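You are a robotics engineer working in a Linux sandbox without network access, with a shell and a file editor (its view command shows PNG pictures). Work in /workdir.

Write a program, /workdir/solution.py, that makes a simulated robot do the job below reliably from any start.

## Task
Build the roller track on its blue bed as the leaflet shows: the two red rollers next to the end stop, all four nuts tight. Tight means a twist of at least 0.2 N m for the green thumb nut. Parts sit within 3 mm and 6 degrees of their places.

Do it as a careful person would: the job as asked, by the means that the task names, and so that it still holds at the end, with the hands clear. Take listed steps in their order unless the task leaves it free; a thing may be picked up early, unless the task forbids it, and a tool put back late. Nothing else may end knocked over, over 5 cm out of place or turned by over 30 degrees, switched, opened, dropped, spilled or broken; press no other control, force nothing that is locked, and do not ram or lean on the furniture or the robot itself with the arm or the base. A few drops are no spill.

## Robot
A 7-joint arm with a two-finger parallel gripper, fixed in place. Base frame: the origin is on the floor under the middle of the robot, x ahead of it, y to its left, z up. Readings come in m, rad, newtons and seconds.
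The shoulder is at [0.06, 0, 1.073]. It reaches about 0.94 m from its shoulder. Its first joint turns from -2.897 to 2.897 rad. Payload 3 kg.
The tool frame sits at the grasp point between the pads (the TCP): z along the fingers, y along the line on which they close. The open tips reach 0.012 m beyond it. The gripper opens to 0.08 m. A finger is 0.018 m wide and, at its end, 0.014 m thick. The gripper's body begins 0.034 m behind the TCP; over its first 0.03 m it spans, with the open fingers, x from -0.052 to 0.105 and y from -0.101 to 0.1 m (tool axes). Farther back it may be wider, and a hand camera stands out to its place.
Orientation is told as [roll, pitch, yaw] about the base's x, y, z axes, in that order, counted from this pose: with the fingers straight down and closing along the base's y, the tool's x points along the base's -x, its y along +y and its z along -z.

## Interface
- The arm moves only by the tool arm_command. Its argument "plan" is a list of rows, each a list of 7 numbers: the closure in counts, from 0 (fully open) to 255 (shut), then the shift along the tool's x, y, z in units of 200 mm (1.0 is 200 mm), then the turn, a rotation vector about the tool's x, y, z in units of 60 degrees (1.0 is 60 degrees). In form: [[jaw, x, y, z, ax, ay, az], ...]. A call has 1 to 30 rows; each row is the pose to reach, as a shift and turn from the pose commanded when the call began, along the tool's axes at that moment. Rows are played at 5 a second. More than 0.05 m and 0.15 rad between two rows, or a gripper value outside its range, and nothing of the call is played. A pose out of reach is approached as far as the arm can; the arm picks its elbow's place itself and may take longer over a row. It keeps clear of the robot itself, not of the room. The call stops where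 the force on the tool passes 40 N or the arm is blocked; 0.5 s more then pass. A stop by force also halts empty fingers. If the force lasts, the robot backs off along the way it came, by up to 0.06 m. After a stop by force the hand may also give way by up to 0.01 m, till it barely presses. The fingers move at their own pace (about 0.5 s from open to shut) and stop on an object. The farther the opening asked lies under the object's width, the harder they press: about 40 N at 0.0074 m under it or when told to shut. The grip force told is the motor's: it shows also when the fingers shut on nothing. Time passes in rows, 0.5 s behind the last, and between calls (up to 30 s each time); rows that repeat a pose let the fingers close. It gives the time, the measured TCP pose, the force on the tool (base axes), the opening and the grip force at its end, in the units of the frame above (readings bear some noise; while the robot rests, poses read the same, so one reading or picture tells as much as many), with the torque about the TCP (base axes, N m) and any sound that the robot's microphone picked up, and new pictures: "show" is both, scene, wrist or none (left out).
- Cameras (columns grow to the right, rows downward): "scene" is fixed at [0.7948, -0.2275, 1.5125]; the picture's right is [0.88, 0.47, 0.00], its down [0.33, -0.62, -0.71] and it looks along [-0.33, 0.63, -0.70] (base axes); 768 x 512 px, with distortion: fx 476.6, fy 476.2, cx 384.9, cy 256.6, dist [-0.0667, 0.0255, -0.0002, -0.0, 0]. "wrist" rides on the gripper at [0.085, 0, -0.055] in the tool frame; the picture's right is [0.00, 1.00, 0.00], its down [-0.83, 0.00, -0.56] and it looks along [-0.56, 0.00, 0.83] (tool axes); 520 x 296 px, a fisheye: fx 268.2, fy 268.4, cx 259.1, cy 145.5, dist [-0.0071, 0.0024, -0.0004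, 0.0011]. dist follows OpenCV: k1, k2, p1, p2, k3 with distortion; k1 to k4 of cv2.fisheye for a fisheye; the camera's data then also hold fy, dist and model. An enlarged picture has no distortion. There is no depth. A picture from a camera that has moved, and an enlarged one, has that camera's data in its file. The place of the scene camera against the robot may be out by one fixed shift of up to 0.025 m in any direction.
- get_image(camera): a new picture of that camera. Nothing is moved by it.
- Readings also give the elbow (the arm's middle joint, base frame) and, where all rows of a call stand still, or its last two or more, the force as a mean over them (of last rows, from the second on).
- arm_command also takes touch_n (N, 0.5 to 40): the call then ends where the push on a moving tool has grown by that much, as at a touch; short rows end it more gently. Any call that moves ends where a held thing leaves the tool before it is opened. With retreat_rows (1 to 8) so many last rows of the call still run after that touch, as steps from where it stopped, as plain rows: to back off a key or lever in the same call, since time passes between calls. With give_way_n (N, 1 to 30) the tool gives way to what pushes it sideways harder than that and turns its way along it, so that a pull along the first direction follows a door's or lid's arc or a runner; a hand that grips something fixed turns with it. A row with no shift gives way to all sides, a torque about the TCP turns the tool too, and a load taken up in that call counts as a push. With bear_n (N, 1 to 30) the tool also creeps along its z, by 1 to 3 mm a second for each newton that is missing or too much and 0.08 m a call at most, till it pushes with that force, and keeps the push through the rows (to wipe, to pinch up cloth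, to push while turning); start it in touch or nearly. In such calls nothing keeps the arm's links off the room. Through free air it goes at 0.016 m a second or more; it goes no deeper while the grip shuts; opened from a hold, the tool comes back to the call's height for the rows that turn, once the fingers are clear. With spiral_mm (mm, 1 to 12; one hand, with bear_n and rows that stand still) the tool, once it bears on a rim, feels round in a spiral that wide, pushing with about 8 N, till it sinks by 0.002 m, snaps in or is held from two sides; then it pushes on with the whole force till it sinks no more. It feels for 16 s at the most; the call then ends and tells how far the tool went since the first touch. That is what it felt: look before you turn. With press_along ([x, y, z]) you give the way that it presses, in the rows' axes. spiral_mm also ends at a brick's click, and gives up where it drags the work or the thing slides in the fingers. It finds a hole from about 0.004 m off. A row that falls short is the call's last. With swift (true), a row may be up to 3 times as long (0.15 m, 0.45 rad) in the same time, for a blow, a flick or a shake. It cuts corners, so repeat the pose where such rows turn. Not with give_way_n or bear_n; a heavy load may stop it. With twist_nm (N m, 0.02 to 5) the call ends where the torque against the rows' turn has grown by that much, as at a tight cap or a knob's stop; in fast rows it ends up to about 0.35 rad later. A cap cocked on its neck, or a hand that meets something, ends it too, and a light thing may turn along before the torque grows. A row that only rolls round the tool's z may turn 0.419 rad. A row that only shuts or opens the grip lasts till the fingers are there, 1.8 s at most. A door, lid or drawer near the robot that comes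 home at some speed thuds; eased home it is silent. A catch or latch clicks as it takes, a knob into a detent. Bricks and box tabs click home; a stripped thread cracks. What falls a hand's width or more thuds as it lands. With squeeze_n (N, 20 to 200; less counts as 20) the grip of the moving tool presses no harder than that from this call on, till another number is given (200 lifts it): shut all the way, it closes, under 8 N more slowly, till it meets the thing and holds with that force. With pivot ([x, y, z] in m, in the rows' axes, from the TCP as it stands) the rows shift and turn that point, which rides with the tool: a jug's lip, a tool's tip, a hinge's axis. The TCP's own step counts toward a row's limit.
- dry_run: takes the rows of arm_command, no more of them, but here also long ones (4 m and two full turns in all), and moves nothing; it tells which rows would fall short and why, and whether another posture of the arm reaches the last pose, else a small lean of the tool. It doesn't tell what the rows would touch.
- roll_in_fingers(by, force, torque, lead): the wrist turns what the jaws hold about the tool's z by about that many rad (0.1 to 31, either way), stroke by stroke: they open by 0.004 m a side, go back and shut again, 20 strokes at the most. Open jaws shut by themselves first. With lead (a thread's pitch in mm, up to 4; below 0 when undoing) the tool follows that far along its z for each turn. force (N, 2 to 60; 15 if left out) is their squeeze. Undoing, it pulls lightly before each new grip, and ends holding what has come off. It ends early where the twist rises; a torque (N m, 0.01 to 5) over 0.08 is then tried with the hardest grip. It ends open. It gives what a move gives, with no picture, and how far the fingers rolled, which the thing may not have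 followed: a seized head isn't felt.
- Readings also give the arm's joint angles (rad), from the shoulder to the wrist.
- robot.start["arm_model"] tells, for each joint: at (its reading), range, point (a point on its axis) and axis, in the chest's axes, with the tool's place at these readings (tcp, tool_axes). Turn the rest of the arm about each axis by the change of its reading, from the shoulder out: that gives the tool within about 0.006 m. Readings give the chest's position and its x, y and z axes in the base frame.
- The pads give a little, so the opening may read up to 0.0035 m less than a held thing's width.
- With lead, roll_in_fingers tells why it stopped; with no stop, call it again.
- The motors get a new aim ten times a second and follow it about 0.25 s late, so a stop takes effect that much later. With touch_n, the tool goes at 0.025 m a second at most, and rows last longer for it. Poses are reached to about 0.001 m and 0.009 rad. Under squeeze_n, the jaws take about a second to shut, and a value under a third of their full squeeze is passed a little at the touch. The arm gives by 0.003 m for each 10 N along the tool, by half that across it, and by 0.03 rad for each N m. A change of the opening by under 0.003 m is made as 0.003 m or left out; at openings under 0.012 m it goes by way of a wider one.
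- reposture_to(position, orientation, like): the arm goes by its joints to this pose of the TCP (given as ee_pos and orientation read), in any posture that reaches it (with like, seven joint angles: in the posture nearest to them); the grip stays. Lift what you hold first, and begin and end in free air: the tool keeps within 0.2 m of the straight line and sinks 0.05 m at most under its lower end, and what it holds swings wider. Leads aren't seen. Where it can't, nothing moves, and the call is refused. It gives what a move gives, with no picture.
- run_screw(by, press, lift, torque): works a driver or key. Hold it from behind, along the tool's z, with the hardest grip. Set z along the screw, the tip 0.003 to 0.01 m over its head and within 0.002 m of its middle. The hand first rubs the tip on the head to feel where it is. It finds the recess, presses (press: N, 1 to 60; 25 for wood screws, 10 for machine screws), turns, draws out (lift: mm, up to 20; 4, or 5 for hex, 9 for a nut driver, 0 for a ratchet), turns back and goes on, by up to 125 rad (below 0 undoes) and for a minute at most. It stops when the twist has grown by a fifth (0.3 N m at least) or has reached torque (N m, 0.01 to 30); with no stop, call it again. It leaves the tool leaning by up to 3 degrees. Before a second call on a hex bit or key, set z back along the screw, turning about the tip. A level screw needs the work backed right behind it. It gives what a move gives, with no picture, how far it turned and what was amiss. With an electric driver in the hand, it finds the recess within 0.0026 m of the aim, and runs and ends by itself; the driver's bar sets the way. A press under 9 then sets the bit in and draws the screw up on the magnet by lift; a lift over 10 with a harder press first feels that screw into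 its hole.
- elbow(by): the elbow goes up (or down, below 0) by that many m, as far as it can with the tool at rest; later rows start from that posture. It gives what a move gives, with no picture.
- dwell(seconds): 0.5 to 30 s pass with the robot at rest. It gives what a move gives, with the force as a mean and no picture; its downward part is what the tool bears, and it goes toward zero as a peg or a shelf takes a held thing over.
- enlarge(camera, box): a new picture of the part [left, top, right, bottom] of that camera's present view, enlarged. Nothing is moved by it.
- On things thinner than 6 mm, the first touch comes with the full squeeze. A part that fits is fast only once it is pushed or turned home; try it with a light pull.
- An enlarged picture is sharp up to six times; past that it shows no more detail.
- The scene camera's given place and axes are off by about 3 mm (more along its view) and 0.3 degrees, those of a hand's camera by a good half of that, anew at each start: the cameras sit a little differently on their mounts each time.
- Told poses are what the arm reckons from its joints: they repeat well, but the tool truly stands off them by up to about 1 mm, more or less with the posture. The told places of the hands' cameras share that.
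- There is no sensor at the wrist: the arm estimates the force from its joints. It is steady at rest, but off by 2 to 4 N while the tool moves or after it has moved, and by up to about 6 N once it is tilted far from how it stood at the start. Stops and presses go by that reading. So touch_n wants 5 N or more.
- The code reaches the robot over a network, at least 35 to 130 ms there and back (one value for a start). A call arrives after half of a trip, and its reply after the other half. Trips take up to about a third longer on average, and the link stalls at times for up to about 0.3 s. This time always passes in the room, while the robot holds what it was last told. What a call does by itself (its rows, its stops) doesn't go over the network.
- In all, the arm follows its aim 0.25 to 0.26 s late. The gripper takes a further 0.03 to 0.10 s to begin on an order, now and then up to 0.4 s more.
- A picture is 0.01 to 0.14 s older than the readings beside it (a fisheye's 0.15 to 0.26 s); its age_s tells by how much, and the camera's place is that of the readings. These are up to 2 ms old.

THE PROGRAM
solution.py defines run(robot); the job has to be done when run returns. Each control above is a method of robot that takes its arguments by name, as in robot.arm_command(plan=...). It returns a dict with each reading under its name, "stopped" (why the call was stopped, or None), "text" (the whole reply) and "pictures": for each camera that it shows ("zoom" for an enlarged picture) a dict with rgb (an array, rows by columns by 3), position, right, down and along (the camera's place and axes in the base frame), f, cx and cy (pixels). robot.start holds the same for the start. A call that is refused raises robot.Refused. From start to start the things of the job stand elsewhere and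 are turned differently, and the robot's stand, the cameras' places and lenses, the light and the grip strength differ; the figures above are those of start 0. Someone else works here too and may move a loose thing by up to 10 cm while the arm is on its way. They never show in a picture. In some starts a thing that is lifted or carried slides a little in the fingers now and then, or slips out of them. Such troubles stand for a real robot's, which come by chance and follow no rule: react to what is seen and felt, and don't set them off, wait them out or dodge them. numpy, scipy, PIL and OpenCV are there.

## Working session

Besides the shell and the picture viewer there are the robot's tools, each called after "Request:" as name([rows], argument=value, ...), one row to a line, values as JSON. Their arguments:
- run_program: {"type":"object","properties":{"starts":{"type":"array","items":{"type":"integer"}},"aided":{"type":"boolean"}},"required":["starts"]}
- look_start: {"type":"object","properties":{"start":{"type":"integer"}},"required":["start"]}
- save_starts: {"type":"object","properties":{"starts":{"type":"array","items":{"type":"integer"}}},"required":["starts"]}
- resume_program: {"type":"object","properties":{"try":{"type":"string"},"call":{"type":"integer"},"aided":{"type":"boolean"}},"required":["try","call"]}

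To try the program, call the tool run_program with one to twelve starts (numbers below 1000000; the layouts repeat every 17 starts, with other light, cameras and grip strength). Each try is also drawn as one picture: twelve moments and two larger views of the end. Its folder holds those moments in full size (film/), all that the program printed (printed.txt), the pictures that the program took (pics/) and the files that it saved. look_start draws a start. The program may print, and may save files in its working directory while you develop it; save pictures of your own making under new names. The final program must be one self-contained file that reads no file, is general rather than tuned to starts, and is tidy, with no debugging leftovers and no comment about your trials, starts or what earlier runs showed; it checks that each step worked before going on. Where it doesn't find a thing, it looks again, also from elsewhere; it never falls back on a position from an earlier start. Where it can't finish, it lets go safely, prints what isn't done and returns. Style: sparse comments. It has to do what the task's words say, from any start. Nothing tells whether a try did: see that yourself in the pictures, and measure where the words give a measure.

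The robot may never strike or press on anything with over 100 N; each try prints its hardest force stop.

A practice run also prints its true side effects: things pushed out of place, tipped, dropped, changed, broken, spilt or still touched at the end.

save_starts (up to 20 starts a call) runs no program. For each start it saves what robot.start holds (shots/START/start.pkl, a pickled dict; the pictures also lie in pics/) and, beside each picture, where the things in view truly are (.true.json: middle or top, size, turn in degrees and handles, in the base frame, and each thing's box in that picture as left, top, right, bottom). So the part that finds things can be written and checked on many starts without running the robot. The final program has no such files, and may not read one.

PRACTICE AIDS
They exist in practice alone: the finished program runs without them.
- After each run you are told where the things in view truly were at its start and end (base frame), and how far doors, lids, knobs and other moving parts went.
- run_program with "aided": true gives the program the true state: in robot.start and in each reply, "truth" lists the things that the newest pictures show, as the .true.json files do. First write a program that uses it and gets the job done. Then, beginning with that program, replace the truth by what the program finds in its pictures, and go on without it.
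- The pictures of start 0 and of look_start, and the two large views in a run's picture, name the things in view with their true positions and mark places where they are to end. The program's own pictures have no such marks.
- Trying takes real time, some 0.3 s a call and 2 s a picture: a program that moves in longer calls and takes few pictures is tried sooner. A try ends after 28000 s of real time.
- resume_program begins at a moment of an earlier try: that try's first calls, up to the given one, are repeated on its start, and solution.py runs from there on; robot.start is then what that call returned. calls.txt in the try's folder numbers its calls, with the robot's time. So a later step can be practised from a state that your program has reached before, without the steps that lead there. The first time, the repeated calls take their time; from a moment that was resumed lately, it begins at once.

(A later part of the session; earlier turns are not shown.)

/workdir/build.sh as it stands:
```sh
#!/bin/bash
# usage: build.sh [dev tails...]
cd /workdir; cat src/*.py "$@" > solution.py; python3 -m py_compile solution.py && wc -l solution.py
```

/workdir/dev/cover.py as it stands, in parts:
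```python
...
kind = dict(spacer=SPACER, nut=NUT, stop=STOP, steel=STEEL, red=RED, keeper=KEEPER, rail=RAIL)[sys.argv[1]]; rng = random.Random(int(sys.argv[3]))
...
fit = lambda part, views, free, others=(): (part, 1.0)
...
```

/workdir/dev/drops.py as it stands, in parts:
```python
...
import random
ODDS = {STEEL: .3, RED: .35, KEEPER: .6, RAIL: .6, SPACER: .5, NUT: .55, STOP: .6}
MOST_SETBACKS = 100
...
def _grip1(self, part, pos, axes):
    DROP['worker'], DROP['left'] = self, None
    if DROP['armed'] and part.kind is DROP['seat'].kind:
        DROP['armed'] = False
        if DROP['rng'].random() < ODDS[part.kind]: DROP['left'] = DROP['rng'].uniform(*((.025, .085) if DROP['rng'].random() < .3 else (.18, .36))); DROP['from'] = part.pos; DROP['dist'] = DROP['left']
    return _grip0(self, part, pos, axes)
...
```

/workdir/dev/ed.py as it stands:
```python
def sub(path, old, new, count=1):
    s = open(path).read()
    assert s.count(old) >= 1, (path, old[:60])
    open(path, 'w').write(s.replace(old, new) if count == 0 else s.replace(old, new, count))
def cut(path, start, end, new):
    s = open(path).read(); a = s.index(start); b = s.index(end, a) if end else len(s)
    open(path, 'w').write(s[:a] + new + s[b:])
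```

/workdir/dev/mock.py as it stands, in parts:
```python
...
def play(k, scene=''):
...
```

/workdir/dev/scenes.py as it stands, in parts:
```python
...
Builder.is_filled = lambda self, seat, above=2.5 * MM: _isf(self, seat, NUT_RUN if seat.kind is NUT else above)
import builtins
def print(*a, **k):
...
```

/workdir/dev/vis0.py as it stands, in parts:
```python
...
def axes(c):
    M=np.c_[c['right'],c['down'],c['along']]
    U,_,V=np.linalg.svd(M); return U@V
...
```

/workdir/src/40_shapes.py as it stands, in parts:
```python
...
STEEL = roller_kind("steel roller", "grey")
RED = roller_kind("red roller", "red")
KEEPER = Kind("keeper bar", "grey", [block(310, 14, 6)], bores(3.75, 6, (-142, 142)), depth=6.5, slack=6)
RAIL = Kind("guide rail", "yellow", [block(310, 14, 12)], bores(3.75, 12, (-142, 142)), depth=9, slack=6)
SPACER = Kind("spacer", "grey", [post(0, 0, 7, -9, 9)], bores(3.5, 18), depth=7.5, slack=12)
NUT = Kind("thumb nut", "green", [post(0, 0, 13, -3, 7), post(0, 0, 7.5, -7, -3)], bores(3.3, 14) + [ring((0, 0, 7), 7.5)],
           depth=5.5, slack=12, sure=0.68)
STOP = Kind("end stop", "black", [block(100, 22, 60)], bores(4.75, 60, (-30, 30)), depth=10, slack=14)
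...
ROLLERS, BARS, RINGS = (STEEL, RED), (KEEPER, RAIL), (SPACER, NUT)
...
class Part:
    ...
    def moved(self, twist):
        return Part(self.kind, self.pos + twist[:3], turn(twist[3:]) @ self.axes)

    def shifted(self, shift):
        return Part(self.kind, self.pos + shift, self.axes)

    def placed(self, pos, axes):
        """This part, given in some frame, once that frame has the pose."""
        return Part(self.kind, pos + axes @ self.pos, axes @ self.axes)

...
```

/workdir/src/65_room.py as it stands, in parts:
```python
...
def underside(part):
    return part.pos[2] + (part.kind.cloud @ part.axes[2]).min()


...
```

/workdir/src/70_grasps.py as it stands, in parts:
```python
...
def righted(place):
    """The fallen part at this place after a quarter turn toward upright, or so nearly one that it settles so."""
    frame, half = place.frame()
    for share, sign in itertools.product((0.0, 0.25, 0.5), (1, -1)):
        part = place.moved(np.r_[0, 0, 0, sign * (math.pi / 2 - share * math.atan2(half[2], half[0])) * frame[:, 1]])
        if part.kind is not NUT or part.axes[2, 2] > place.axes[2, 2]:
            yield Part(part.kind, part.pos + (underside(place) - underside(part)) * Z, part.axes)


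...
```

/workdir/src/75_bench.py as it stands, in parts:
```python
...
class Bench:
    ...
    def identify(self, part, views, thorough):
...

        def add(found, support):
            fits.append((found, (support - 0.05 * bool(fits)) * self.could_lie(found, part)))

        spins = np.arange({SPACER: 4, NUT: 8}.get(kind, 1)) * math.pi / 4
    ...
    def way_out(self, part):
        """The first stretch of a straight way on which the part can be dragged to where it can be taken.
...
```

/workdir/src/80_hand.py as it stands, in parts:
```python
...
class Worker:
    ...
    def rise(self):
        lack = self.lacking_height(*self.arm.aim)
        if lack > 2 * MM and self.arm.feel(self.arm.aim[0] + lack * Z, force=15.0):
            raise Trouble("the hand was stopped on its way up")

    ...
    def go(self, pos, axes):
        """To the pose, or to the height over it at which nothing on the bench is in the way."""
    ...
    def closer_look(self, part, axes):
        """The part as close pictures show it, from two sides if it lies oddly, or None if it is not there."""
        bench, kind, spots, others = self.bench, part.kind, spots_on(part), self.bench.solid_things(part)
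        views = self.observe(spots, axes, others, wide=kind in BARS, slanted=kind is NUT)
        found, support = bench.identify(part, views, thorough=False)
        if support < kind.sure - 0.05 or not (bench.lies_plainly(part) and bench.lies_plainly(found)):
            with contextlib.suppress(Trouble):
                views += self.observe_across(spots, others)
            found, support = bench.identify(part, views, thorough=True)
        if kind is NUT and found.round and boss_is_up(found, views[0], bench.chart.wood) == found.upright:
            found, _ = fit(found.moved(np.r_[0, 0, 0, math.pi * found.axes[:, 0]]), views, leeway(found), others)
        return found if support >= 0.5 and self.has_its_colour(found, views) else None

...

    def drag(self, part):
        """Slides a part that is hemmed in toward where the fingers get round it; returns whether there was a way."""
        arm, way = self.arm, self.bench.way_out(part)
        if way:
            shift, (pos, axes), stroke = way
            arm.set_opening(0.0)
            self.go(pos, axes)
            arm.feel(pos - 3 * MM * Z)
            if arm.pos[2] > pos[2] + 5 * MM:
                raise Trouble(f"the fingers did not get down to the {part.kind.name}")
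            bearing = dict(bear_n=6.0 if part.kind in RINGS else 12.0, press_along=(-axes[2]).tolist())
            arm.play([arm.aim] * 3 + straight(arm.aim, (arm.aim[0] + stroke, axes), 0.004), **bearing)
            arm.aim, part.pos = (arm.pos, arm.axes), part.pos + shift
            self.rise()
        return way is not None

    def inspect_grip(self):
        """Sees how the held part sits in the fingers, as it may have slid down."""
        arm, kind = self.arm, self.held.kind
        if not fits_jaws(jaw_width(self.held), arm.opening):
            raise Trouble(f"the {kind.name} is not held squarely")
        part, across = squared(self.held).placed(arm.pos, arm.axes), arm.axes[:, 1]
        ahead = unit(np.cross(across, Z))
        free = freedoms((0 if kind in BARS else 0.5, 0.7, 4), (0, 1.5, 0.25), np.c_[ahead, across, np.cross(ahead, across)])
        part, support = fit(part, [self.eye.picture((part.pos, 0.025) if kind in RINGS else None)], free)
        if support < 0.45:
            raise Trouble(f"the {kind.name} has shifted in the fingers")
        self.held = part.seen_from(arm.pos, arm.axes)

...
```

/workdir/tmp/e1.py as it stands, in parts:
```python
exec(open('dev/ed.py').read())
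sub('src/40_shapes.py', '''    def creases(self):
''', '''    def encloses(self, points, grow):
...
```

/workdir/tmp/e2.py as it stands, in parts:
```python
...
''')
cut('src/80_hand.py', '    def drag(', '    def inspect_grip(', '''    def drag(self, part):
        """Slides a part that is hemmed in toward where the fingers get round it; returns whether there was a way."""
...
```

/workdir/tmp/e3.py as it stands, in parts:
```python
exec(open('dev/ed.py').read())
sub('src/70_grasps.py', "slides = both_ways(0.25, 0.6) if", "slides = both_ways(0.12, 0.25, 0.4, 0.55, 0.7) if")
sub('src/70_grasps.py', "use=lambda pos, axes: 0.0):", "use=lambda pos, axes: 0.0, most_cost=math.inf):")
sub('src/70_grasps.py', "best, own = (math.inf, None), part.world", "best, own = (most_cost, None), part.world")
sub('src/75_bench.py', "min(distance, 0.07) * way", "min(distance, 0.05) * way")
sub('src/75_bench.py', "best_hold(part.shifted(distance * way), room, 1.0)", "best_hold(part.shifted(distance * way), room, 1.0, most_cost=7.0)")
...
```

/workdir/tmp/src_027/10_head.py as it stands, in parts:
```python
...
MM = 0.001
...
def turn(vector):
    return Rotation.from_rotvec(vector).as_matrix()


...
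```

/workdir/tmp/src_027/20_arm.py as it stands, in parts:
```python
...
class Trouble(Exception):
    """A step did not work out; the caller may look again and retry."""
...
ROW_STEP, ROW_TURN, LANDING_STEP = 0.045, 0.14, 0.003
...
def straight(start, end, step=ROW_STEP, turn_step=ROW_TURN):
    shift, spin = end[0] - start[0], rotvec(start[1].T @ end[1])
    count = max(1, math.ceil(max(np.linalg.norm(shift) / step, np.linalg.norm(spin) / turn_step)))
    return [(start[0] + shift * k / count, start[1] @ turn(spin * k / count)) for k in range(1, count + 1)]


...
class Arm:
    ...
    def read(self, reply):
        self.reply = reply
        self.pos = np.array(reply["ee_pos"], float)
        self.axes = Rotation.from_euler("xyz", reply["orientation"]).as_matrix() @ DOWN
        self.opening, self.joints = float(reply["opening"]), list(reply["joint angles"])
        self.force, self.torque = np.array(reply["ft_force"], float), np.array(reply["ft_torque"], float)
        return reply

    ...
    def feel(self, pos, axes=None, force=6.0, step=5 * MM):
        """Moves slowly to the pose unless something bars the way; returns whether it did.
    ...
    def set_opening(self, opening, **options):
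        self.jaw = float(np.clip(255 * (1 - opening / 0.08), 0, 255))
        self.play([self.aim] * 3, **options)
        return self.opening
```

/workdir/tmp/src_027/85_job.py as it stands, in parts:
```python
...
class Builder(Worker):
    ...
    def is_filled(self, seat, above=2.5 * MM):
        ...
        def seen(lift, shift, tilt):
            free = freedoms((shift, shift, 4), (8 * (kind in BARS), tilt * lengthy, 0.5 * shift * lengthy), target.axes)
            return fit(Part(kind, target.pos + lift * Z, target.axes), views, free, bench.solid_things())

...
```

```bash
cd /workdir; cat > tmp/e4.py <<'E'
exec(open('dev/ed.py').read())
sub('src/75_bench.py', '''        def add(found, support):
''', '''        def add(found, support):
            found = found.flipped() if found.upright and found.axes[2, 2] < 0 else found
''')
sub('src/40_shapes.py', '''    def placed(self, pos, axes):
''', '''    def flipped(self):
        return Part(self.kind, self.pos, self.axes @ turn(math.pi * X))

    def placed(self, pos, axes):
''')
sub('src/80_hand.py', "fit(found.moved(np.r_[0, 0, 0, math.pi * found.axes[:, 0]]), views", "fit(found.flipped(), views")
cut('src/80_hand.py', '    def drag(', '    def inspect_grip(', '''    def drag(self, part):
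        """Slides a part that is hemmed in toward where the fingers get round it; returns whether there was a way."""
        arm, way = self.arm, self.bench.way_out(part)
        if way:
            shift, (pos, axes), stroke = way
            arm.set_opening(0.0)
            self.go(pos, axes)
            if not arm.feel(pos + 0.012 * Z):
                arm.feel(pos - 3 * MM * Z, step=LANDING_STEP)
            if arm.pos[2] > pos[2] + 5 * MM:
                raise Trouble(f"the fingers did not get down to the {part.kind.name}")
            bearing = dict(bear_n=6.0 if part.kind in RINGS else 10.0, press_along=(-axes[2]).tolist())
            arm.play([arm.aim] * 3 + straight(arm.aim, (arm.aim[0] + stroke, axes), 0.003), **bearing)
            arm.aim = arm.pos, arm.axes
            part.pos = part.pos + shift * ((arm.pos - pos) @ stroke) / (stroke @ stroke)
            self.rise()
        return way is not None

''')
sub('src/85_job.py', "fit(Part(kind, target.pos + lift * Z, target.axes), views", "fit(target.shifted(lift * Z), views")
sub('src/70_grasps.py', "yield Part(part.kind, part.pos + (underside(place) - underside(part)) * Z, part.axes)", "yield part.shifted((underside(place) - underside(part)) * Z)")
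E
python3 tmp/e4.py; python3 dev/lg.py 027 432 190 240 st | head; python3 dev/lg.py 027 434 284 320 re | head; for a in "7 -92" "2 -46" "0 0"; do set -- $a;  K=$1 timeout 200 python3 dev/cover.py red 0 1 1 $2 0 1.5708; done
```

```text
[190] DROP steel roller d303 from(-280 65 24) at(-41 27 118) -> steel (-91 35 50)92
[190] TROUBLE the part slipped out of the fingers
[202] centre_elbow
[211] stock st(346 639 791)
[211] fill steel roller (23 0 34)
[219] is_filled steel z46 q0.44 d(-0.0 3.0 6.5) r(-0.0 -1.7 0.1) (401.1 535.7 786.1) /3
[222] examine steel z24 q0.47 d(-6.1 -3.0 0.0) r(0.0 0.0 1.3) E(-5.7 -2.3 -26.5) /2
[226] examine steel z52 q0.84 d(0.1 0.0 -0.0) r(0.0 0.3 0.4) E(0.6 -0.4 1.1) /4
[233] grip lean11 yaw2.8 held(-34.4 -0.0 -3.5) op27.2 grip28
[235]   inspect_grip steel  z114 q0.87 d(0.0 0.1 -0.1) r(-0.0 0.2 -0.0) E(0.5 0.0 1.1)
[284] DROP red roller d306 from(-304 58 24) at(-60 57 118) -> red br(-99 60 55)81
[284] TROUBLE the part slipped out of the fingers
[303] stock re(465 590 795)
[303] fill red roller (115 0 34)
[311] is_filled red ro z45 q0.33 d(-1.3 -4.9 6.1) r(0.0 0.8 -0.1) (584.8 396.6 785.0) /3
[314] examine red ro z24 q0.15 d(6.0 6.6 0.1) r(0.0 0.0 -2.1) (459.0 596.6 764.2) /2
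[318] examine red ro z54 q0.73 d(0.1 -0.2 -0.2) r(0.0 0.3 -0.1) E(0.4 -0.4 -0.6) /4
ok   L7 red up2 bed(-92 -0 52) r0.67 yaw1.57 g0/9 10s
ok   L2 red up2 bed(-46 0 52) r0.63 yaw1.57 g0/9 10s
ok   L0 red up2 bed(0 0 52) r0.71 yaw1.57 g0/9 8s
```

```bash
cd /workdir; python3 - <<'E'
exec(open('dev/ed.py').read())
sub('dev/drops.py', "ODDS = {STEEL: .3, RED: .35, KEEPER: .6, RAIL: .6, SPACER: .5, NUT: .55, STOP: .6}", "ODDS = {STEEL: .35, RED: .5, KEEPER: .65, RAIL: .65, SPACER: .4, NUT: .45, STOP: .5}")
sub('dev/drops.py', "random() < .3 else (.18, .36)", "random() < .1 else (.18, .4)")
s = open('dev/scenes.py').read()
open('dev/drops.py', 'a').write(s[s.index('_way0 = '):s.index('import builtins')])
E
timeout 500 python3 dev/mock.py 6 7:stop 7:hem 10 ; ./build.sh dev/log.py dev/drops.py; python3 -c "import solution"; rm -f log.txt moves.txt fits.pkl; rm -rf tmp/src_029; cp -r src tmp/src_029
```

```text
6  19 calls563 reach4 ste:L22g2.6 51s
7 stop 19 calls91 reach54 end:L45g7.7 set_down=True/0s/L45 turn_up=True/1s end:L45g42.3 set_down=True/0s/L45 turn_up=True/1s 2s
7 hem 19 calls273 reach11 ASIDE-gui drag=True/0s make_room=True/8s thu:L20g21.3 20s
10  19 calls600 reach13 gui:L10g1.2 ASIDE-gui 57s
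2132 solution.py
```

Request:
run_program(starts=[459,462,463,464,465,469,471,472], aided=true)

```text
start 459: the program ran to its end; ended at 1528 s after 626 calls; force stops 1, the hardest at 40 N; side effects: none; picture: runs/029_start459/film.png
truly, at the start (base frame, m): track bed middle [0.519, 0.534, 0.783], turned -52.0 degrees; steel roller middle [0.166, 0.627, 0.764], turned -131.0 degrees; steel roller middle [0.351, 0.837, 0.764], turned -131.0 degrees; steel roller middle [0.24, 0.711, 0.764], turned -131.0 degrees; steel roller middle [0.277, 0.753, 0.764], turned -131.0 degrees; red brake roller middle [0.203, 0.669, 0.764], turned -131.0 degrees; red brake roller middle [0.314, 0.795, 0.764], turned -131.0 degrees; keeper bar middle [0.342, 0.365, 0.753], turned -50.0 degrees; yellow guide rail middle [0.396, 0.409, 0.756], turned -50.0 degrees; keeper bar middle [0.369, 0.387, 0.753], turned -50.0 degrees; yellow guide rail middle [0.424, 0.432, 0.756], turned -50.0 degrees; short spacer middle [0.571, 0.161, 0.749], turned 46.0 degrees; short spacer middle [0.783, 0.141, 0.749], turned 177.0 degrees; short spacer middle [0.526, 0.165, 0.749], turned 42.0 degrees; short spacer middle [0.797, 0.445, 0.749], turned -49.0 degrees; end stop middle [0.636, 0.228, 0.77], turned 33.0 degrees
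truly, at the end (base frame, m): track bed middle [0.519, 0.534, 0.783], turned -52.0 degrees; steel roller middle [0.438, 0.638, 0.773], turned 128.0 degrees; steel roller middle [0.523, 0.528, 0.773], turned 128.0 degrees; steel roller middle [0.466, 0.602, 0.773], turned 128.0 degrees; steel roller middle [0.494, 0.564, 0.773], turned -51.0 degrees; red brake roller middle [0.58, 0.457, 0.773], turned -52.0 degrees; red brake roller middle [0.552, 0.493, 0.773], turned 128.0 degrees; keeper bar middle [0.479, 0.439, 0.743], turned -51.0 degrees; yellow guide rail middle [0.396, 0.409, 0.756], turned -50.0 degrees; keeper bar middle [0.563, 0.59, 0.781], turned -52.0 degrees; yellow guide rail middle [0.429, 0.437, 0.752], turned -45.0 degrees; short spacer middle [0.571, 0.161, 0.749], turned 46.0 degrees; short spacer middle [0.783, 0.141, 0.749], turned 177.0 degrees; short spacer middle [0.526, 0.165, 0.749], turned 42.0 degrees; short spacer middle [0.797, 0.445, 0.749], turned -49.0 degrees; end stop middle [0.616, 0.411, 0.778], turned 128.0 degrees
giveup keeper bar
The track is built.

start 462: the program ran to its end; ended at 2279 s after 949 calls; force stops 0; side effects: none; picture: runs/029_start462/film.png
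truly, at the start (base frame, m): track bed middle [0.435, 0.502, 0.783], turned -44.0 degrees; steel roller middle [0.099, 0.65, 0.764], turned -134.0 degrees; steel roller middle [0.294, 0.851, 0.764], turned -134.0 degrees; steel roller middle [0.177, 0.731, 0.764], turned -134.0 degrees; steel roller middle [0.216, 0.771, 0.764], turned -134.0 degrees; red brake roller middle [0.138, 0.69, 0.764], turned -134.0 degrees; red brake roller middle [0.255, 0.811, 0.764], turned -134.0 degrees; keeper bar middle [0.266, 0.34, 0.753], turned -46.0 degrees; yellow guide rail middle [0.316, 0.389, 0.756], turned -46.0 degrees; keeper bar middle [0.291, 0.364, 0.753], turned -46.0 degrees; yellow guide rail middle [0.217, 0.61, 0.746], turned 41.0 degrees; short spacer middle [0.443, 0.152, 0.749], turned -6.0 degrees; short spacer middle [0.564, 0.549, 0.749], turned 66.0 degrees; short spacer middle [0.56, 0.329, 0.749], turned -154.0 degrees; short spacer middle [0.48, 0.126, 0.749], turned 20.0 degrees; end stop middle [0.612, 0.175, 0.77], turned -144.0 degrees
truly, at the end (base frame, m): track bed middle [0.434, 0.502, 0.783], turned -44.0 degrees; steel roller middle [0.34, 0.593, 0.773], turned 136.0 degrees; steel roller middle [0.439, 0.498, 0.773], turned 136.0 degrees; steel roller middle [0.373, 0.562, 0.773], turned 136.0 degrees; steel roller middle [0.406, 0.53, 0.773], turned 136.0 degrees; red brake roller middle [0.472, 0.466, 0.773], turned -44.0 degrees; red brake roller middle [0.506, 0.434, 0.773], turned 137.0 degrees; keeper bar middle [0.376, 0.463, 0.781], turned -44.0 degrees; yellow guide rail middle [0.377, 0.464, 0.808], turned -44.0 degrees; keeper bar middle [0.47, 0.563, 0.781], turned -44.0 degrees; yellow guide rail middle [0.469,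 0.563, 0.808], turned -44.0 degrees; short spacer middle [0.273, 0.563, 0.793], turned 40.0 degrees; short spacer middle [0.479, 0.366, 0.793], turned 68.0 degrees; short spacer middle [0.367, 0.661, 0.793], turned -139.0 degrees; short spacer middle [0.572, 0.465, 0.793], turned 47.0 degrees; end stop middle [0.548, 0.395, 0.778], turned -44.0 degrees
The track is built.

start 463: the program ran to its end; ended at 2916 s after 1177 calls; force stops 0; side effects: none; picture: runs/029_start463/film.png
truly, at the start (base frame, m): track bed middle [0.791, 0.085, 0.783], turned -102.0 degrees; steel roller middle [0.55, 0.384, 0.764], turned -179.0 degrees; steel roller middle [0.83, 0.387, 0.764], turned -179.0 degrees; steel roller middle [0.662, 0.385, 0.764], turned -179.0 degrees; steel roller middle [0.718, 0.386, 0.764], turned -179.0 degrees; red brake roller middle [0.606, 0.385, 0.764], turned -179.0 degrees; red brake roller middle [0.774, 0.386, 0.764], turned -179.0 degrees; keeper bar middle [0.539, 0.063, 0.753], turned -87.0 degrees; yellow guide rail middle [0.609, 0.066, 0.756], turned -87.0 degrees; keeper bar middle [0.574, 0.064, 0.753], turned -87.0 degrees; yellow guide rail middle [0.645, 0.068, 0.756], turned -87.0 degrees; short spacer middle [0.819, -0.411, 0.749], turned 152.0 degrees; short spacer middle [0.623, -0.329, 0.749], turned 99.0 degrees; short spacer middle [0.553, -0.26, 0.749], turned 179.0 degrees; short spacer middle [0.638, -0.253, 0.749], turned -18.0 degrees; end stop middle [0.796, -0.333, 0.77], turned 6.0 degrees
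truly, at the end (base frame, m): track bed middle [0.79, 0.085, 0.783], turned -102.0 degrees; steel roller middle [0.817, 0.214, 0.773], turned 78.0 degrees; steel roller middle [0.789, 0.078, 0.773], turned 78.0 degrees; steel roller middle [0.808, 0.169, 0.773], turned 78.0 degrees; steel roller middle [0.799, 0.124, 0.773], turned 78.0 degrees; red brake roller middle [0.78, 0.034, 0.773], turned 78.0 degrees; red brake roller middle [0.771, -0.012, 0.773], turned -102.0 degrees; keeper bar middle [0.861, 0.088, 0.781], turned 78.0 degrees; yellow guide rail middle [0.86, 0.088, 0.808], turned -101.0 degrees; keeper bar middle [0.726, 0.114, 0.781], turned -102.0 degrees; yellow guide rail middle [0.727, 0.114, 0.808], turned -102.0 degrees; short spacer middle [0.832, -0.051, 0.793], turned 178.0 degrees; short spacer middle [0.889, 0.227, 0.793], turned 172.0 degrees; short spacer middle [0.755, 0.255, 0.793], turned -131.0 degrees; short spacer middle [0.698, -0.025, 0.793], turned -34.0 degrees; end stop middle [0.758, -0.068, 0.778], turned 78.0 degrees
giveup thumb nut
The track is built.

start 464: the program ran to its end; ended at 3020 s after 1189 calls; force stops 0; side effects: none; picture: runs/029_start464/film.png
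truly, at the start (base frame, m): track bed middle [0.538, 0.473, 0.783], turned -45.0 degrees; steel roller middle [0.175, 0.608, 0.764], turned -141.0 degrees; steel roller middle [0.394, 0.783, 0.764], turned -141.0 degrees; steel roller middle [0.263, 0.678, 0.764], turned -141.0 degrees; steel roller middle [0.306, 0.713, 0.764], turned -141.0 degrees; red brake roller middle [0.219, 0.643, 0.764], turned -141.0 degrees; red brake roller middle [0.35, 0.748, 0.764], turned -141.0 degrees; keeper bar middle [0.37, 0.335, 0.753], turned -42.0 degrees; yellow guide rail middle [0.417, 0.387, 0.756], turned -42.0 degrees; keeper bar middle [0.393, 0.361, 0.753], turned -42.0 degrees; yellow guide rail middle [0.332, 0.569, 0.746], turned 48.0 degrees; short spacer middle [0.683, 0.042, 0.749], turned 19.0 degrees; short spacer middle [0.561, 0.275, 0.749], turned 127.0 degrees; short spacer middle [0.507, 0.219, 0.749], turned 54.0 degrees; short spacer middle [0.538, 0.143, 0.749], turned 142.0 degrees; end stop middle [0.832, 0.178, 0.77], turned 94.0 degrees
truly, at the end (base frame, m): track bed middle [0.538, 0.473, 0.783], turned -45.0 degrees; steel roller middle [0.445, 0.566, 0.773], turned -45.0 degrees; steel roller middle [0.543, 0.469, 0.773], turned 135.0 degrees; steel roller middle [0.478, 0.533, 0.773], turned 135.0 degrees; steel roller middle [0.51, 0.501, 0.773], turned -45.0 degrees; red brake roller middle [0.575, 0.436, 0.773], turned -45.0 degrees; red brake roller middle [0.608, 0.403, 0.773], turned 135.0 degrees; keeper bar middle [0.575, 0.532, 0.781], turned -45.0 degrees; yellow guide rail middle [0.048, -0.227, 0.052], turned -122.0 degrees; keeper bar middle [0.479, 0.435, 0.781], turned -45.0 degrees; yellow guide rail middle [0.575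, 0.533, 0.808], turned -45.0 degrees; short spacer middle [0.579, 0.337, 0.793], turned 8.0 degrees; short spacer middle [0.475, 0.633, 0.793], turned 174.0 degrees; short spacer middle [0.675, 0.433, 0.793], turned 53.0 degrees; short spacer middle [0.379, 0.537, 0.793], turned -173.0 degrees; end stop middle [0.648, 0.362, 0.778], turned 135.0 degrees
giveup guide rail
The track is built.

start 465: the program ran to its end; ended at 2063 s after 790 calls; force stops 0; side effects: none; picture: runs/029_start465/film.png
truly, at the start (base frame, m): track bed middle [0.554, 0.535, 0.783], turned -41.0 degrees; steel roller middle [0.194, 0.586, 0.764], turned -125.0 degrees; steel roller middle [0.356, 0.814, 0.764], turned -125.0 degrees; steel roller middle [0.259, 0.677, 0.764], turned -125.0 degrees; steel roller middle [0.291, 0.723, 0.764], turned -125.0 degrees; red brake roller middle [0.226, 0.632, 0.764], turned -125.0 degrees; red brake roller middle [0.324, 0.768, 0.764], turned -125.0 degrees; keeper bar middle [0.385, 0.379, 0.753], turned -42.0 degrees; yellow guide rail middle [0.432, 0.431, 0.756], turned -42.0 degrees; keeper bar middle [0.409, 0.405, 0.753], turned -42.0 degrees; yellow guide rail middle [0.457, 0.458, 0.756], turned -42.0 degrees; short spacer middle [0.733, 0.368, 0.749], turned 126.0 degrees; short spacer middle [0.543, 0.276, 0.749], turned 171.0 degrees; short spacer middle [0.832, 0.217, 0.749], turned 83.0 degrees; short spacer middle [0.548, 0.199, 0.749], turned -174.0 degrees; end stop middle [0.669, 0.181, 0.77], turned -157.0 degrees
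truly, at the end (base frame, m): track bed middle [0.554, 0.535, 0.783], turned -41.0 degrees; steel roller middle [0.455, 0.623, 0.773], turned 139.0 degrees; steel roller middle [0.559, 0.532, 0.773], turned 139.0 degrees; steel roller middle [0.489, 0.592, 0.773], turned 139.0 degrees; steel roller middle [0.524, 0.563, 0.773], turned 139.0 degrees; red brake roller middle [0.593, 0.502, 0.773], turned 139.0 degrees; red brake roller middle [0.628, 0.471, 0.773], turned 139.0 degrees; keeper bar middle [0.587, 0.598, 0.781], turned -41.0 degrees; yellow guide rail middle [0.432, 0.431, 0.756], turned -42.0 degrees; keeper bar middle [0.497, 0.495, 0.781], turned -41.0 degrees; yellow guide rail middle [0.458, 0.459, 0.756], turned -38.0 degrees; short spacer middle [0.48, 0.692, 0.793], turned 145.0 degrees; short spacer middle [0.39, 0.589, 0.793], turned -155.0 degrees; short spacer middle [0.604, 0.402, 0.793], turned 86.0 degrees; short spacer middle [0.482, 0.405, 0.749], turned -158.0 degrees; end stop middle [0.671, 0.432, 0.778], turned -41.0 degrees
giveup spacer
The track is built.

start 469: the program ran to its end; ended at 2996 s after 1160 calls; force stops 0; side effects: none; picture: runs/029_start469/film.png
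truly, at the start (base frame, m): track bed middle [0.438, 0.438, 0.783], turned -45.0 degrees; steel roller middle [0.121, 0.538, 0.764], turned -132.0 degrees; steel roller middle [0.308, 0.747, 0.764], turned -132.0 degrees; steel roller middle [0.196, 0.621, 0.764], turned -132.0 degrees; steel roller middle [0.233, 0.663, 0.764], turned -132.0 degrees; red brake roller middle [0.158, 0.58, 0.764], turned -132.0 degrees; red brake roller middle [0.27, 0.705, 0.764], turned -132.0 degrees; keeper bar middle [0.238, 0.301, 0.753], turned -47.0 degrees; yellow guide rail middle [0.288, 0.349, 0.756], turned -47.0 degrees; keeper bar middle [0.263, 0.325, 0.753], turned -47.0 degrees; yellow guide rail middle [0.366, 0.353, 0.747], turned -46.0 degrees; short spacer middle [0.683, 0.056, 0.749], turned -107.0 degrees; short spacer middle [0.546, 0.127, 0.749], turned -65.0 degrees; short spacer middle [0.549, 0.009, 0.749], turned 173.0 degrees; short spacer middle [0.829, 0.184, 0.749], turned 144.0 degrees; end stop middle [0.703, 0.003, 0.77], turned -54.0 degrees
truly, at the end (base frame, m): track bed middle [0.438, 0.438, 0.783], turned -45.0 degrees; steel roller middle [0.346, 0.533, 0.773], turned 135.0 degrees; steel roller middle [0.443, 0.434, 0.773], turned 135.0 degrees; steel roller middle [0.379, 0.5, 0.773], turned 135.0 degrees; steel roller middle [0.41, 0.467, 0.773], turned 135.0 degrees; red brake roller middle [0.475, 0.401, 0.773], turned 135.0 degrees; red brake roller middle [0.508, 0.368, 0.773], turned 135.0 degrees; keeper bar middle [0.475, 0.499, 0.781], turned -45.0 degrees; yellow guide rail middle [0.494, 0.24, 0.747], turned -168.0 degrees; keeper bar middle [0.378, 0.402, 0.781], turned -45.0 degrees; yellow guide rail middle [0.474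, 0.498, 0.808], turned 135.0 degrees; short spacer middle [0.574, 0.397, 0.793], turned 83.0 degrees; short spacer middle [0.278, 0.504, 0.793], turned -7.0 degrees; short spacer middle [0.376, 0.599, 0.793], turned -77.0 degrees; short spacer middle [0.477, 0.301, 0.793], turned 172.0 degrees; end stop middle [0.547, 0.326, 0.778], turned -45.0 degrees
giveup guide rail
The track is built.

start 471: the program ran to its end; ended at 3125 s after 1236 calls; force stops 0; side effects: none; picture: runs/029_start471/film.png
truly, at the start (base frame, m): track bed middle [0.403, 0.449, 0.783], turned -39.0 degrees; steel roller middle [0.101, 0.61, 0.764], turned -135.0 degrees; steel roller middle [0.297, 0.81, 0.764], turned -135.0 degrees; steel roller middle [0.179, 0.69, 0.764], turned -135.0 degrees; steel roller middle [0.219, 0.73, 0.764], turned -135.0 degrees; red brake roller middle [0.14, 0.65, 0.764], turned -135.0 degrees; red brake roller middle [0.258, 0.77, 0.764], turned -135.0 degrees; keeper bar middle [0.243, 0.267, 0.753], turned -42.0 degrees; yellow guide rail middle [0.289, 0.319, 0.756], turned -42.0 degrees; keeper bar middle [0.266, 0.293, 0.753], turned -42.0 degrees; yellow guide rail middle [0.313, 0.346, 0.756], turned -42.0 degrees; short spacer middle [0.589, -0.032, 0.749], turned 118.0 degrees; short spacer middle [0.766, 0.178, 0.749], turned -12.0 degrees; short spacer middle [0.72, 0.067, 0.749], turned -1.0 degrees; short spacer middle [0.5, 0.217, 0.749], turned -146.0 degrees; end stop middle [0.626, 0.075, 0.77], turned -92.0 degrees
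truly, at the end (base frame, m): track bed middle [0.403, 0.449, 0.783], turned -39.0 degrees; steel roller middle [0.301, 0.532, 0.773], turned 142.0 degrees; steel roller middle [0.408, 0.445, 0.773], turned 141.0 degrees; steel roller middle [0.336, 0.503, 0.773], turned 141.0 degrees; steel roller middle [0.372, 0.474, 0.773], turned 141.0 degrees; red brake roller middle [0.444, 0.416, 0.773], turned 141.0 degrees; red brake roller middle [0.481, 0.387, 0.773], turned 141.0 degrees; keeper bar middle [0.347, 0.406, 0.781], turned -39.0 degrees; yellow guide rail middle [0.348, 0.407, 0.808], turned -38.0 degrees; keeper bar middle [0.433, 0.513, 0.781], turned -39.0 degrees; yellow guide rail middle [0.433, 0.512, 0.808], turned 141.0 degrees; short spacer middle [0.322, 0.601, 0.793], turned 154.0 degrees; short spacer middle [0.544, 0.424, 0.793], turned 26.0 degrees; short spacer middle [0.459, 0.317, 0.793], turned 32.0 degrees; short spacer middle [0.237, 0.494, 0.793], turned -79.0 degrees; end stop middle [0.525, 0.351, 0.778], turned -39.0 degrees
giveup thumb nut
The track is built.

start 472: the program ran to its end; ended at 2682 s after 1004 calls; force stops 0; side effects: none; picture: runs/029_start472/film.png
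truly, at the start (base frame, m): track bed middle [0.395, 0.513, 0.783], turned 141.0 degrees; steel roller middle [0.021, 0.571, 0.764], turned -130.0 degrees; steel roller middle [0.201, 0.785, 0.764], turned -130.0 degrees; steel roller middle [0.093, 0.657, 0.764], turned -130.0 degrees; steel roller middle [0.129, 0.7, 0.764], turned -130.0 degrees; red brake roller middle [0.057, 0.614, 0.764], turned -130.0 degrees; red brake roller middle [0.165, 0.742, 0.764], turned -130.0 degrees; keeper bar middle [0.217, 0.351, 0.753], turned -45.0 degrees; yellow guide rail middle [0.267, 0.4, 0.756], turned -45.0 degrees; keeper bar middle [0.242, 0.375, 0.753], turned -45.0 degrees; yellow guide rail middle [0.381, 0.34, 0.754], turned -51.0 degrees; short spacer middle [0.369, 0.214, 0.749], turned 14.0 degrees; short spacer middle [0.727, 0.417, 0.749], turned -21.0 degrees; short spacer middle [0.636, 0.345, 0.749], turned 4.0 degrees; short spacer middle [0.693, 0.382, 0.749], turned 176.0 degrees; end stop middle [0.526, 0.131, 0.77], turned -16.0 degrees
truly, at the end (base frame, m): track bed middle [0.395, 0.513, 0.783], turned 141.0 degrees; steel roller middle [0.499, 0.432, 0.773], turned 141.0 degrees; steel roller middle [0.39, 0.518, 0.773], turned 141.0 degrees; steel roller middle [0.462, 0.46, 0.773], turned 141.0 degrees; steel roller middle [0.426, 0.489, 0.773], turned 141.0 degrees; red brake roller middle [0.355, 0.546, 0.773], turned 141.0 degrees; red brake roller middle [0.318, 0.574, 0.773], turned -39.0 degrees; keeper bar middle [0.451, 0.557, 0.781], turned -39.0 degrees; yellow guide rail middle [0.267, 0.4, 0.756], turned -45.0 degrees; keeper bar middle [0.366, 0.45, 0.781], turned -39.0 degrees; yellow guide rail middle [0.381, 0.34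, 0.754], turned -51.0 degrees; short spacer middle [0.562, 0.468, 0.793], turned 16.0 degrees; short spacer middle [0.339, 0.645, 0.793], turned 42.0 degrees; short spacer middle [0.477, 0.362, 0.793], turned 32.0 degrees; short spacer middle [0.584, 0.494, 0.746], turned 126.0 degrees; end stop middle [0.273, 0.612, 0.778], turned -39.0 degrees
truly, parts that move: blue box inner wall turns from 90 (shut) to 0 (open) degrees: -0 at the start, -0 to -0 on the way, -0 at the end; blue box wall top turns from 90 (shut) to 0 (open) degrees: -0 at the start, -0 to -0 on the way, -0 at the end; blue box front wall turns from 90 (shut) to 0 (open) degrees: -0 at the start, -0 to -0 on the way, -0 at the end; blue box right front ear turns from 90 (shut) to 0 (open) degrees: -0 at the start, -0 to -0 on the way, -0 at the end; blue box left front ear turns from 90 (shut) to 0 (open) degrees: -0 at the start, -0 to -0 on the way, -0 at the end
giveup spacer
The track is built.
```

```bash
cd /workdir; python3 dev/dropsum.py 029 | cut -c1-230
```

```text
459 219 DROP red d242 at(-130 -64 117) -> red br(-172 -107 28)91 yellow(35 -132 14)1
459 290 DROP keeper d247 at(11 -59 112) -> keeper(16 -92 3)0 | keeper does not sit in its place | drag
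459 drag x2 | no keeper can be taken | drag | no keeper can be taken | drag | no keeper can be taken | drag | no keeper can be taken | drag | no keeper can be taken | GIVEUP
462 147 DROP steel d59 at(-285 152 111) ->
462 217 DROP red d301 at(-93 3 117) -> red br(-161 -12 33)69
462 313 DROP keeper d204 at(-5 -88 112) -> keeper(-2 -124 13)0
462 440 DROP spacer d383 at(38 -100 113) -> short (68 -105 9)0
462 drag
462 567 fingers could not take the rail
462 740 DROP nut d84 at(276 52 113) ->
462 803 DROP end stop d317 at(172 -1 152) -> end st(230 -12 11)90 | turn_up x3
463 207 DROP red d372 at(26 3 119) -> red br(-48 -28 61)90
463 277 DROP keeper d262 at(31 -46 113) -> keeper(38 -108 29)19
463 378 DROP keeper d303 at(-0 -68 56) -> keeper(1 -68 41)0
463 453 DROP spacer d331 at(241 17 119) -> short (400 -27 6)90
463 turn_up | part slipped | turn_up
463 616 part slipped
463 699 DROP rail d380 at(20 62 118) -> yellow(66 74 52)99 | turn_up
463 814 DROP nut d294 at(250 -196 175) ->
463 877 DROP nut d386 at(77 55 116) -> | nut is not where it was seen x4 | GIVEUP
463 1034 fingers could not take the nut
463 1125 DROP end stop d200 at(338 -44 154) -> end st(371 -57 31)0
464 119 DROP steel d344 at(-68 1 117) -> steel (-79 1 41)90
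464 242 DROP red d298 at(-106 -14 117) -> red br(-143 -41 44)57
464 315 DROP red d363 at(-50 -8 119) -> red br(-46 -5 50)88
464 447 DROP spacer d273 at(-10 -121 113) -> short (22 -129 9)0
464 509 DROP spacer d311 at(-64 -90 113) -> short (-32 -89 9)0
464 576 DROP spacer d187 at(325 -137 113) -> short (355 -155 8)0
464 688 DROP rail d197 at(113 -54 115) -> yellow(193 -106 12)88 | turn_up | rail did not reach the bed | turn_up x2 | no room to turn the rail over | part slipped | turn_up x2 | no room to turn the rail over
464 turn_up | 962 DROP rail d303 at(76 -40 197) -> yellow(165 -842 -687)0 | rail is not where it was seen x3 | no rail was found | GIVEUP
464 1134 DROP end stop d272 at(226 9 152) -> yellow(168 -841 -688)0 end st(257 11 31)0
465 73 DROP steel d396 at(-114 0 61) -> steel (-115 0 33)90
465 202 DROP red d202 at(-170 -65 117) -> red br(-201 -83 32)110
465 273 DROP red d191 at(-185 -9 120) -> red br(-182 19 14)90
465 344 DROP keeper d308 at(-2 19 112) -> keeper(-4 -11 50)0
465 444 DROP spacer d320 at(17 -134 114) -> short (49 -145 9)0
465 531 DROP spacer d269 at(237 -53 117) -> short (255 -59 6)90 | turn_up | drag | turn_up
465 drag | no spacer can be taken | drag | no spacer can be taken | drag | no spacer can be taken | drag | no spacer can be taken | drag | no spacer can be taken | GIVEUP
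469 141 DROP steel d200 at(-143 -6 117) -> steel (-179 -12 41)90(-287 -18 13)0(80 268 133)0
469 313 DROP keeper d397 at(0 68 112) -> keeper(-2 45 50)180(80 268 133)0
469 414 DROP keeper d299 at(1 -69 74) -> keeper(-0 -68 41)0(-286 -18 13)0(80 268 133)0
469 462 DROP spacer d192 at(366 -104 115) -> short (378 -131 9)0
469 550 DROP spacer d273 at(260 -55 114) -> short (247 -91 6)90 | turn_up
469 turn_up | drag | turn_up x2
469 709 DROP rail d296 at(33 56 114) -> yellow(98 34 53)0
469 784 DROP rail d198 at(1 -68 112) -> yellow(-6 -95 7)90 | turn_up | drag | turn_up | drag | turn_up | drag | turn_up x2 | no room to turn the rail over | turn_up | no room to turn the rail over | turn_up | arm was stopped: out 
469 1102 DROP end stop d232 at(370 -38 153) -> end st(403 -41 44)17
471 155 DROP steel d67 at(-271 213 109) ->
471 280 DROP keeper d264 at(-2 -38 113) -> keeper(-5 -114 3)0
471 drag x2 | no room to set the rail down x3 | 553 DROP keeper d206 at(-48 -68 117) -> keeper(-24 -97 3)180 | drag
471 707 DROP spacer d63 at(469 15 93) -> short (469 13 9)0
471 770 DROP rail d383 at(160 -13 114) -> yellow(242 -24 32)11
471 873 DROP nut d365 at(-27 -105 113) -> green (12 -113 6)0 | fingers could not take the nut
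471 967 DROP nut d71 at(201 -108 105) ->
471 1057 DROP nut d271 at(135 35 113) -> | turn_up | drag | no nut can be taken | turn_up | drag | no nut can be taken | turn_up | drag | no nut can be taken | turn_up | drag | no nut can be taken | GIVEUP
472 106 DROP steel d389 at(27 -33 117) -> steel (74 -29 18)94
472 257 DROP red d287 at(115 1 118) -> red br(149 -8 45)92
472 327 DROP keeper d282 at(26 15 112) -> keeper(34 51 50)0
472 427 DROP spacer d190 at(-168 125 113) -> short (-168 163 25)3
472 494 DROP spacer d340 at(-141 68 88) -> short (-142 68 84)1
472 570 DROP spacer d352 at(-66 -82 114) -> short (-144 -103 7)90 | turn_up | part slipped | spacer is not where it was seen | turn_up
472 turn_up | drag | no spacer can be taken | turn_up | drag | no spacer can be taken | turn_up | drag | no spacer can be taken | turn_up | drag | no spacer can be taken | turn_up | drag | no spacer can be taken | GIVEUP
472 862 DROP end stop d202 at(-232 119 152) -> end st(-300 119 12)90 | turn_up x3
```

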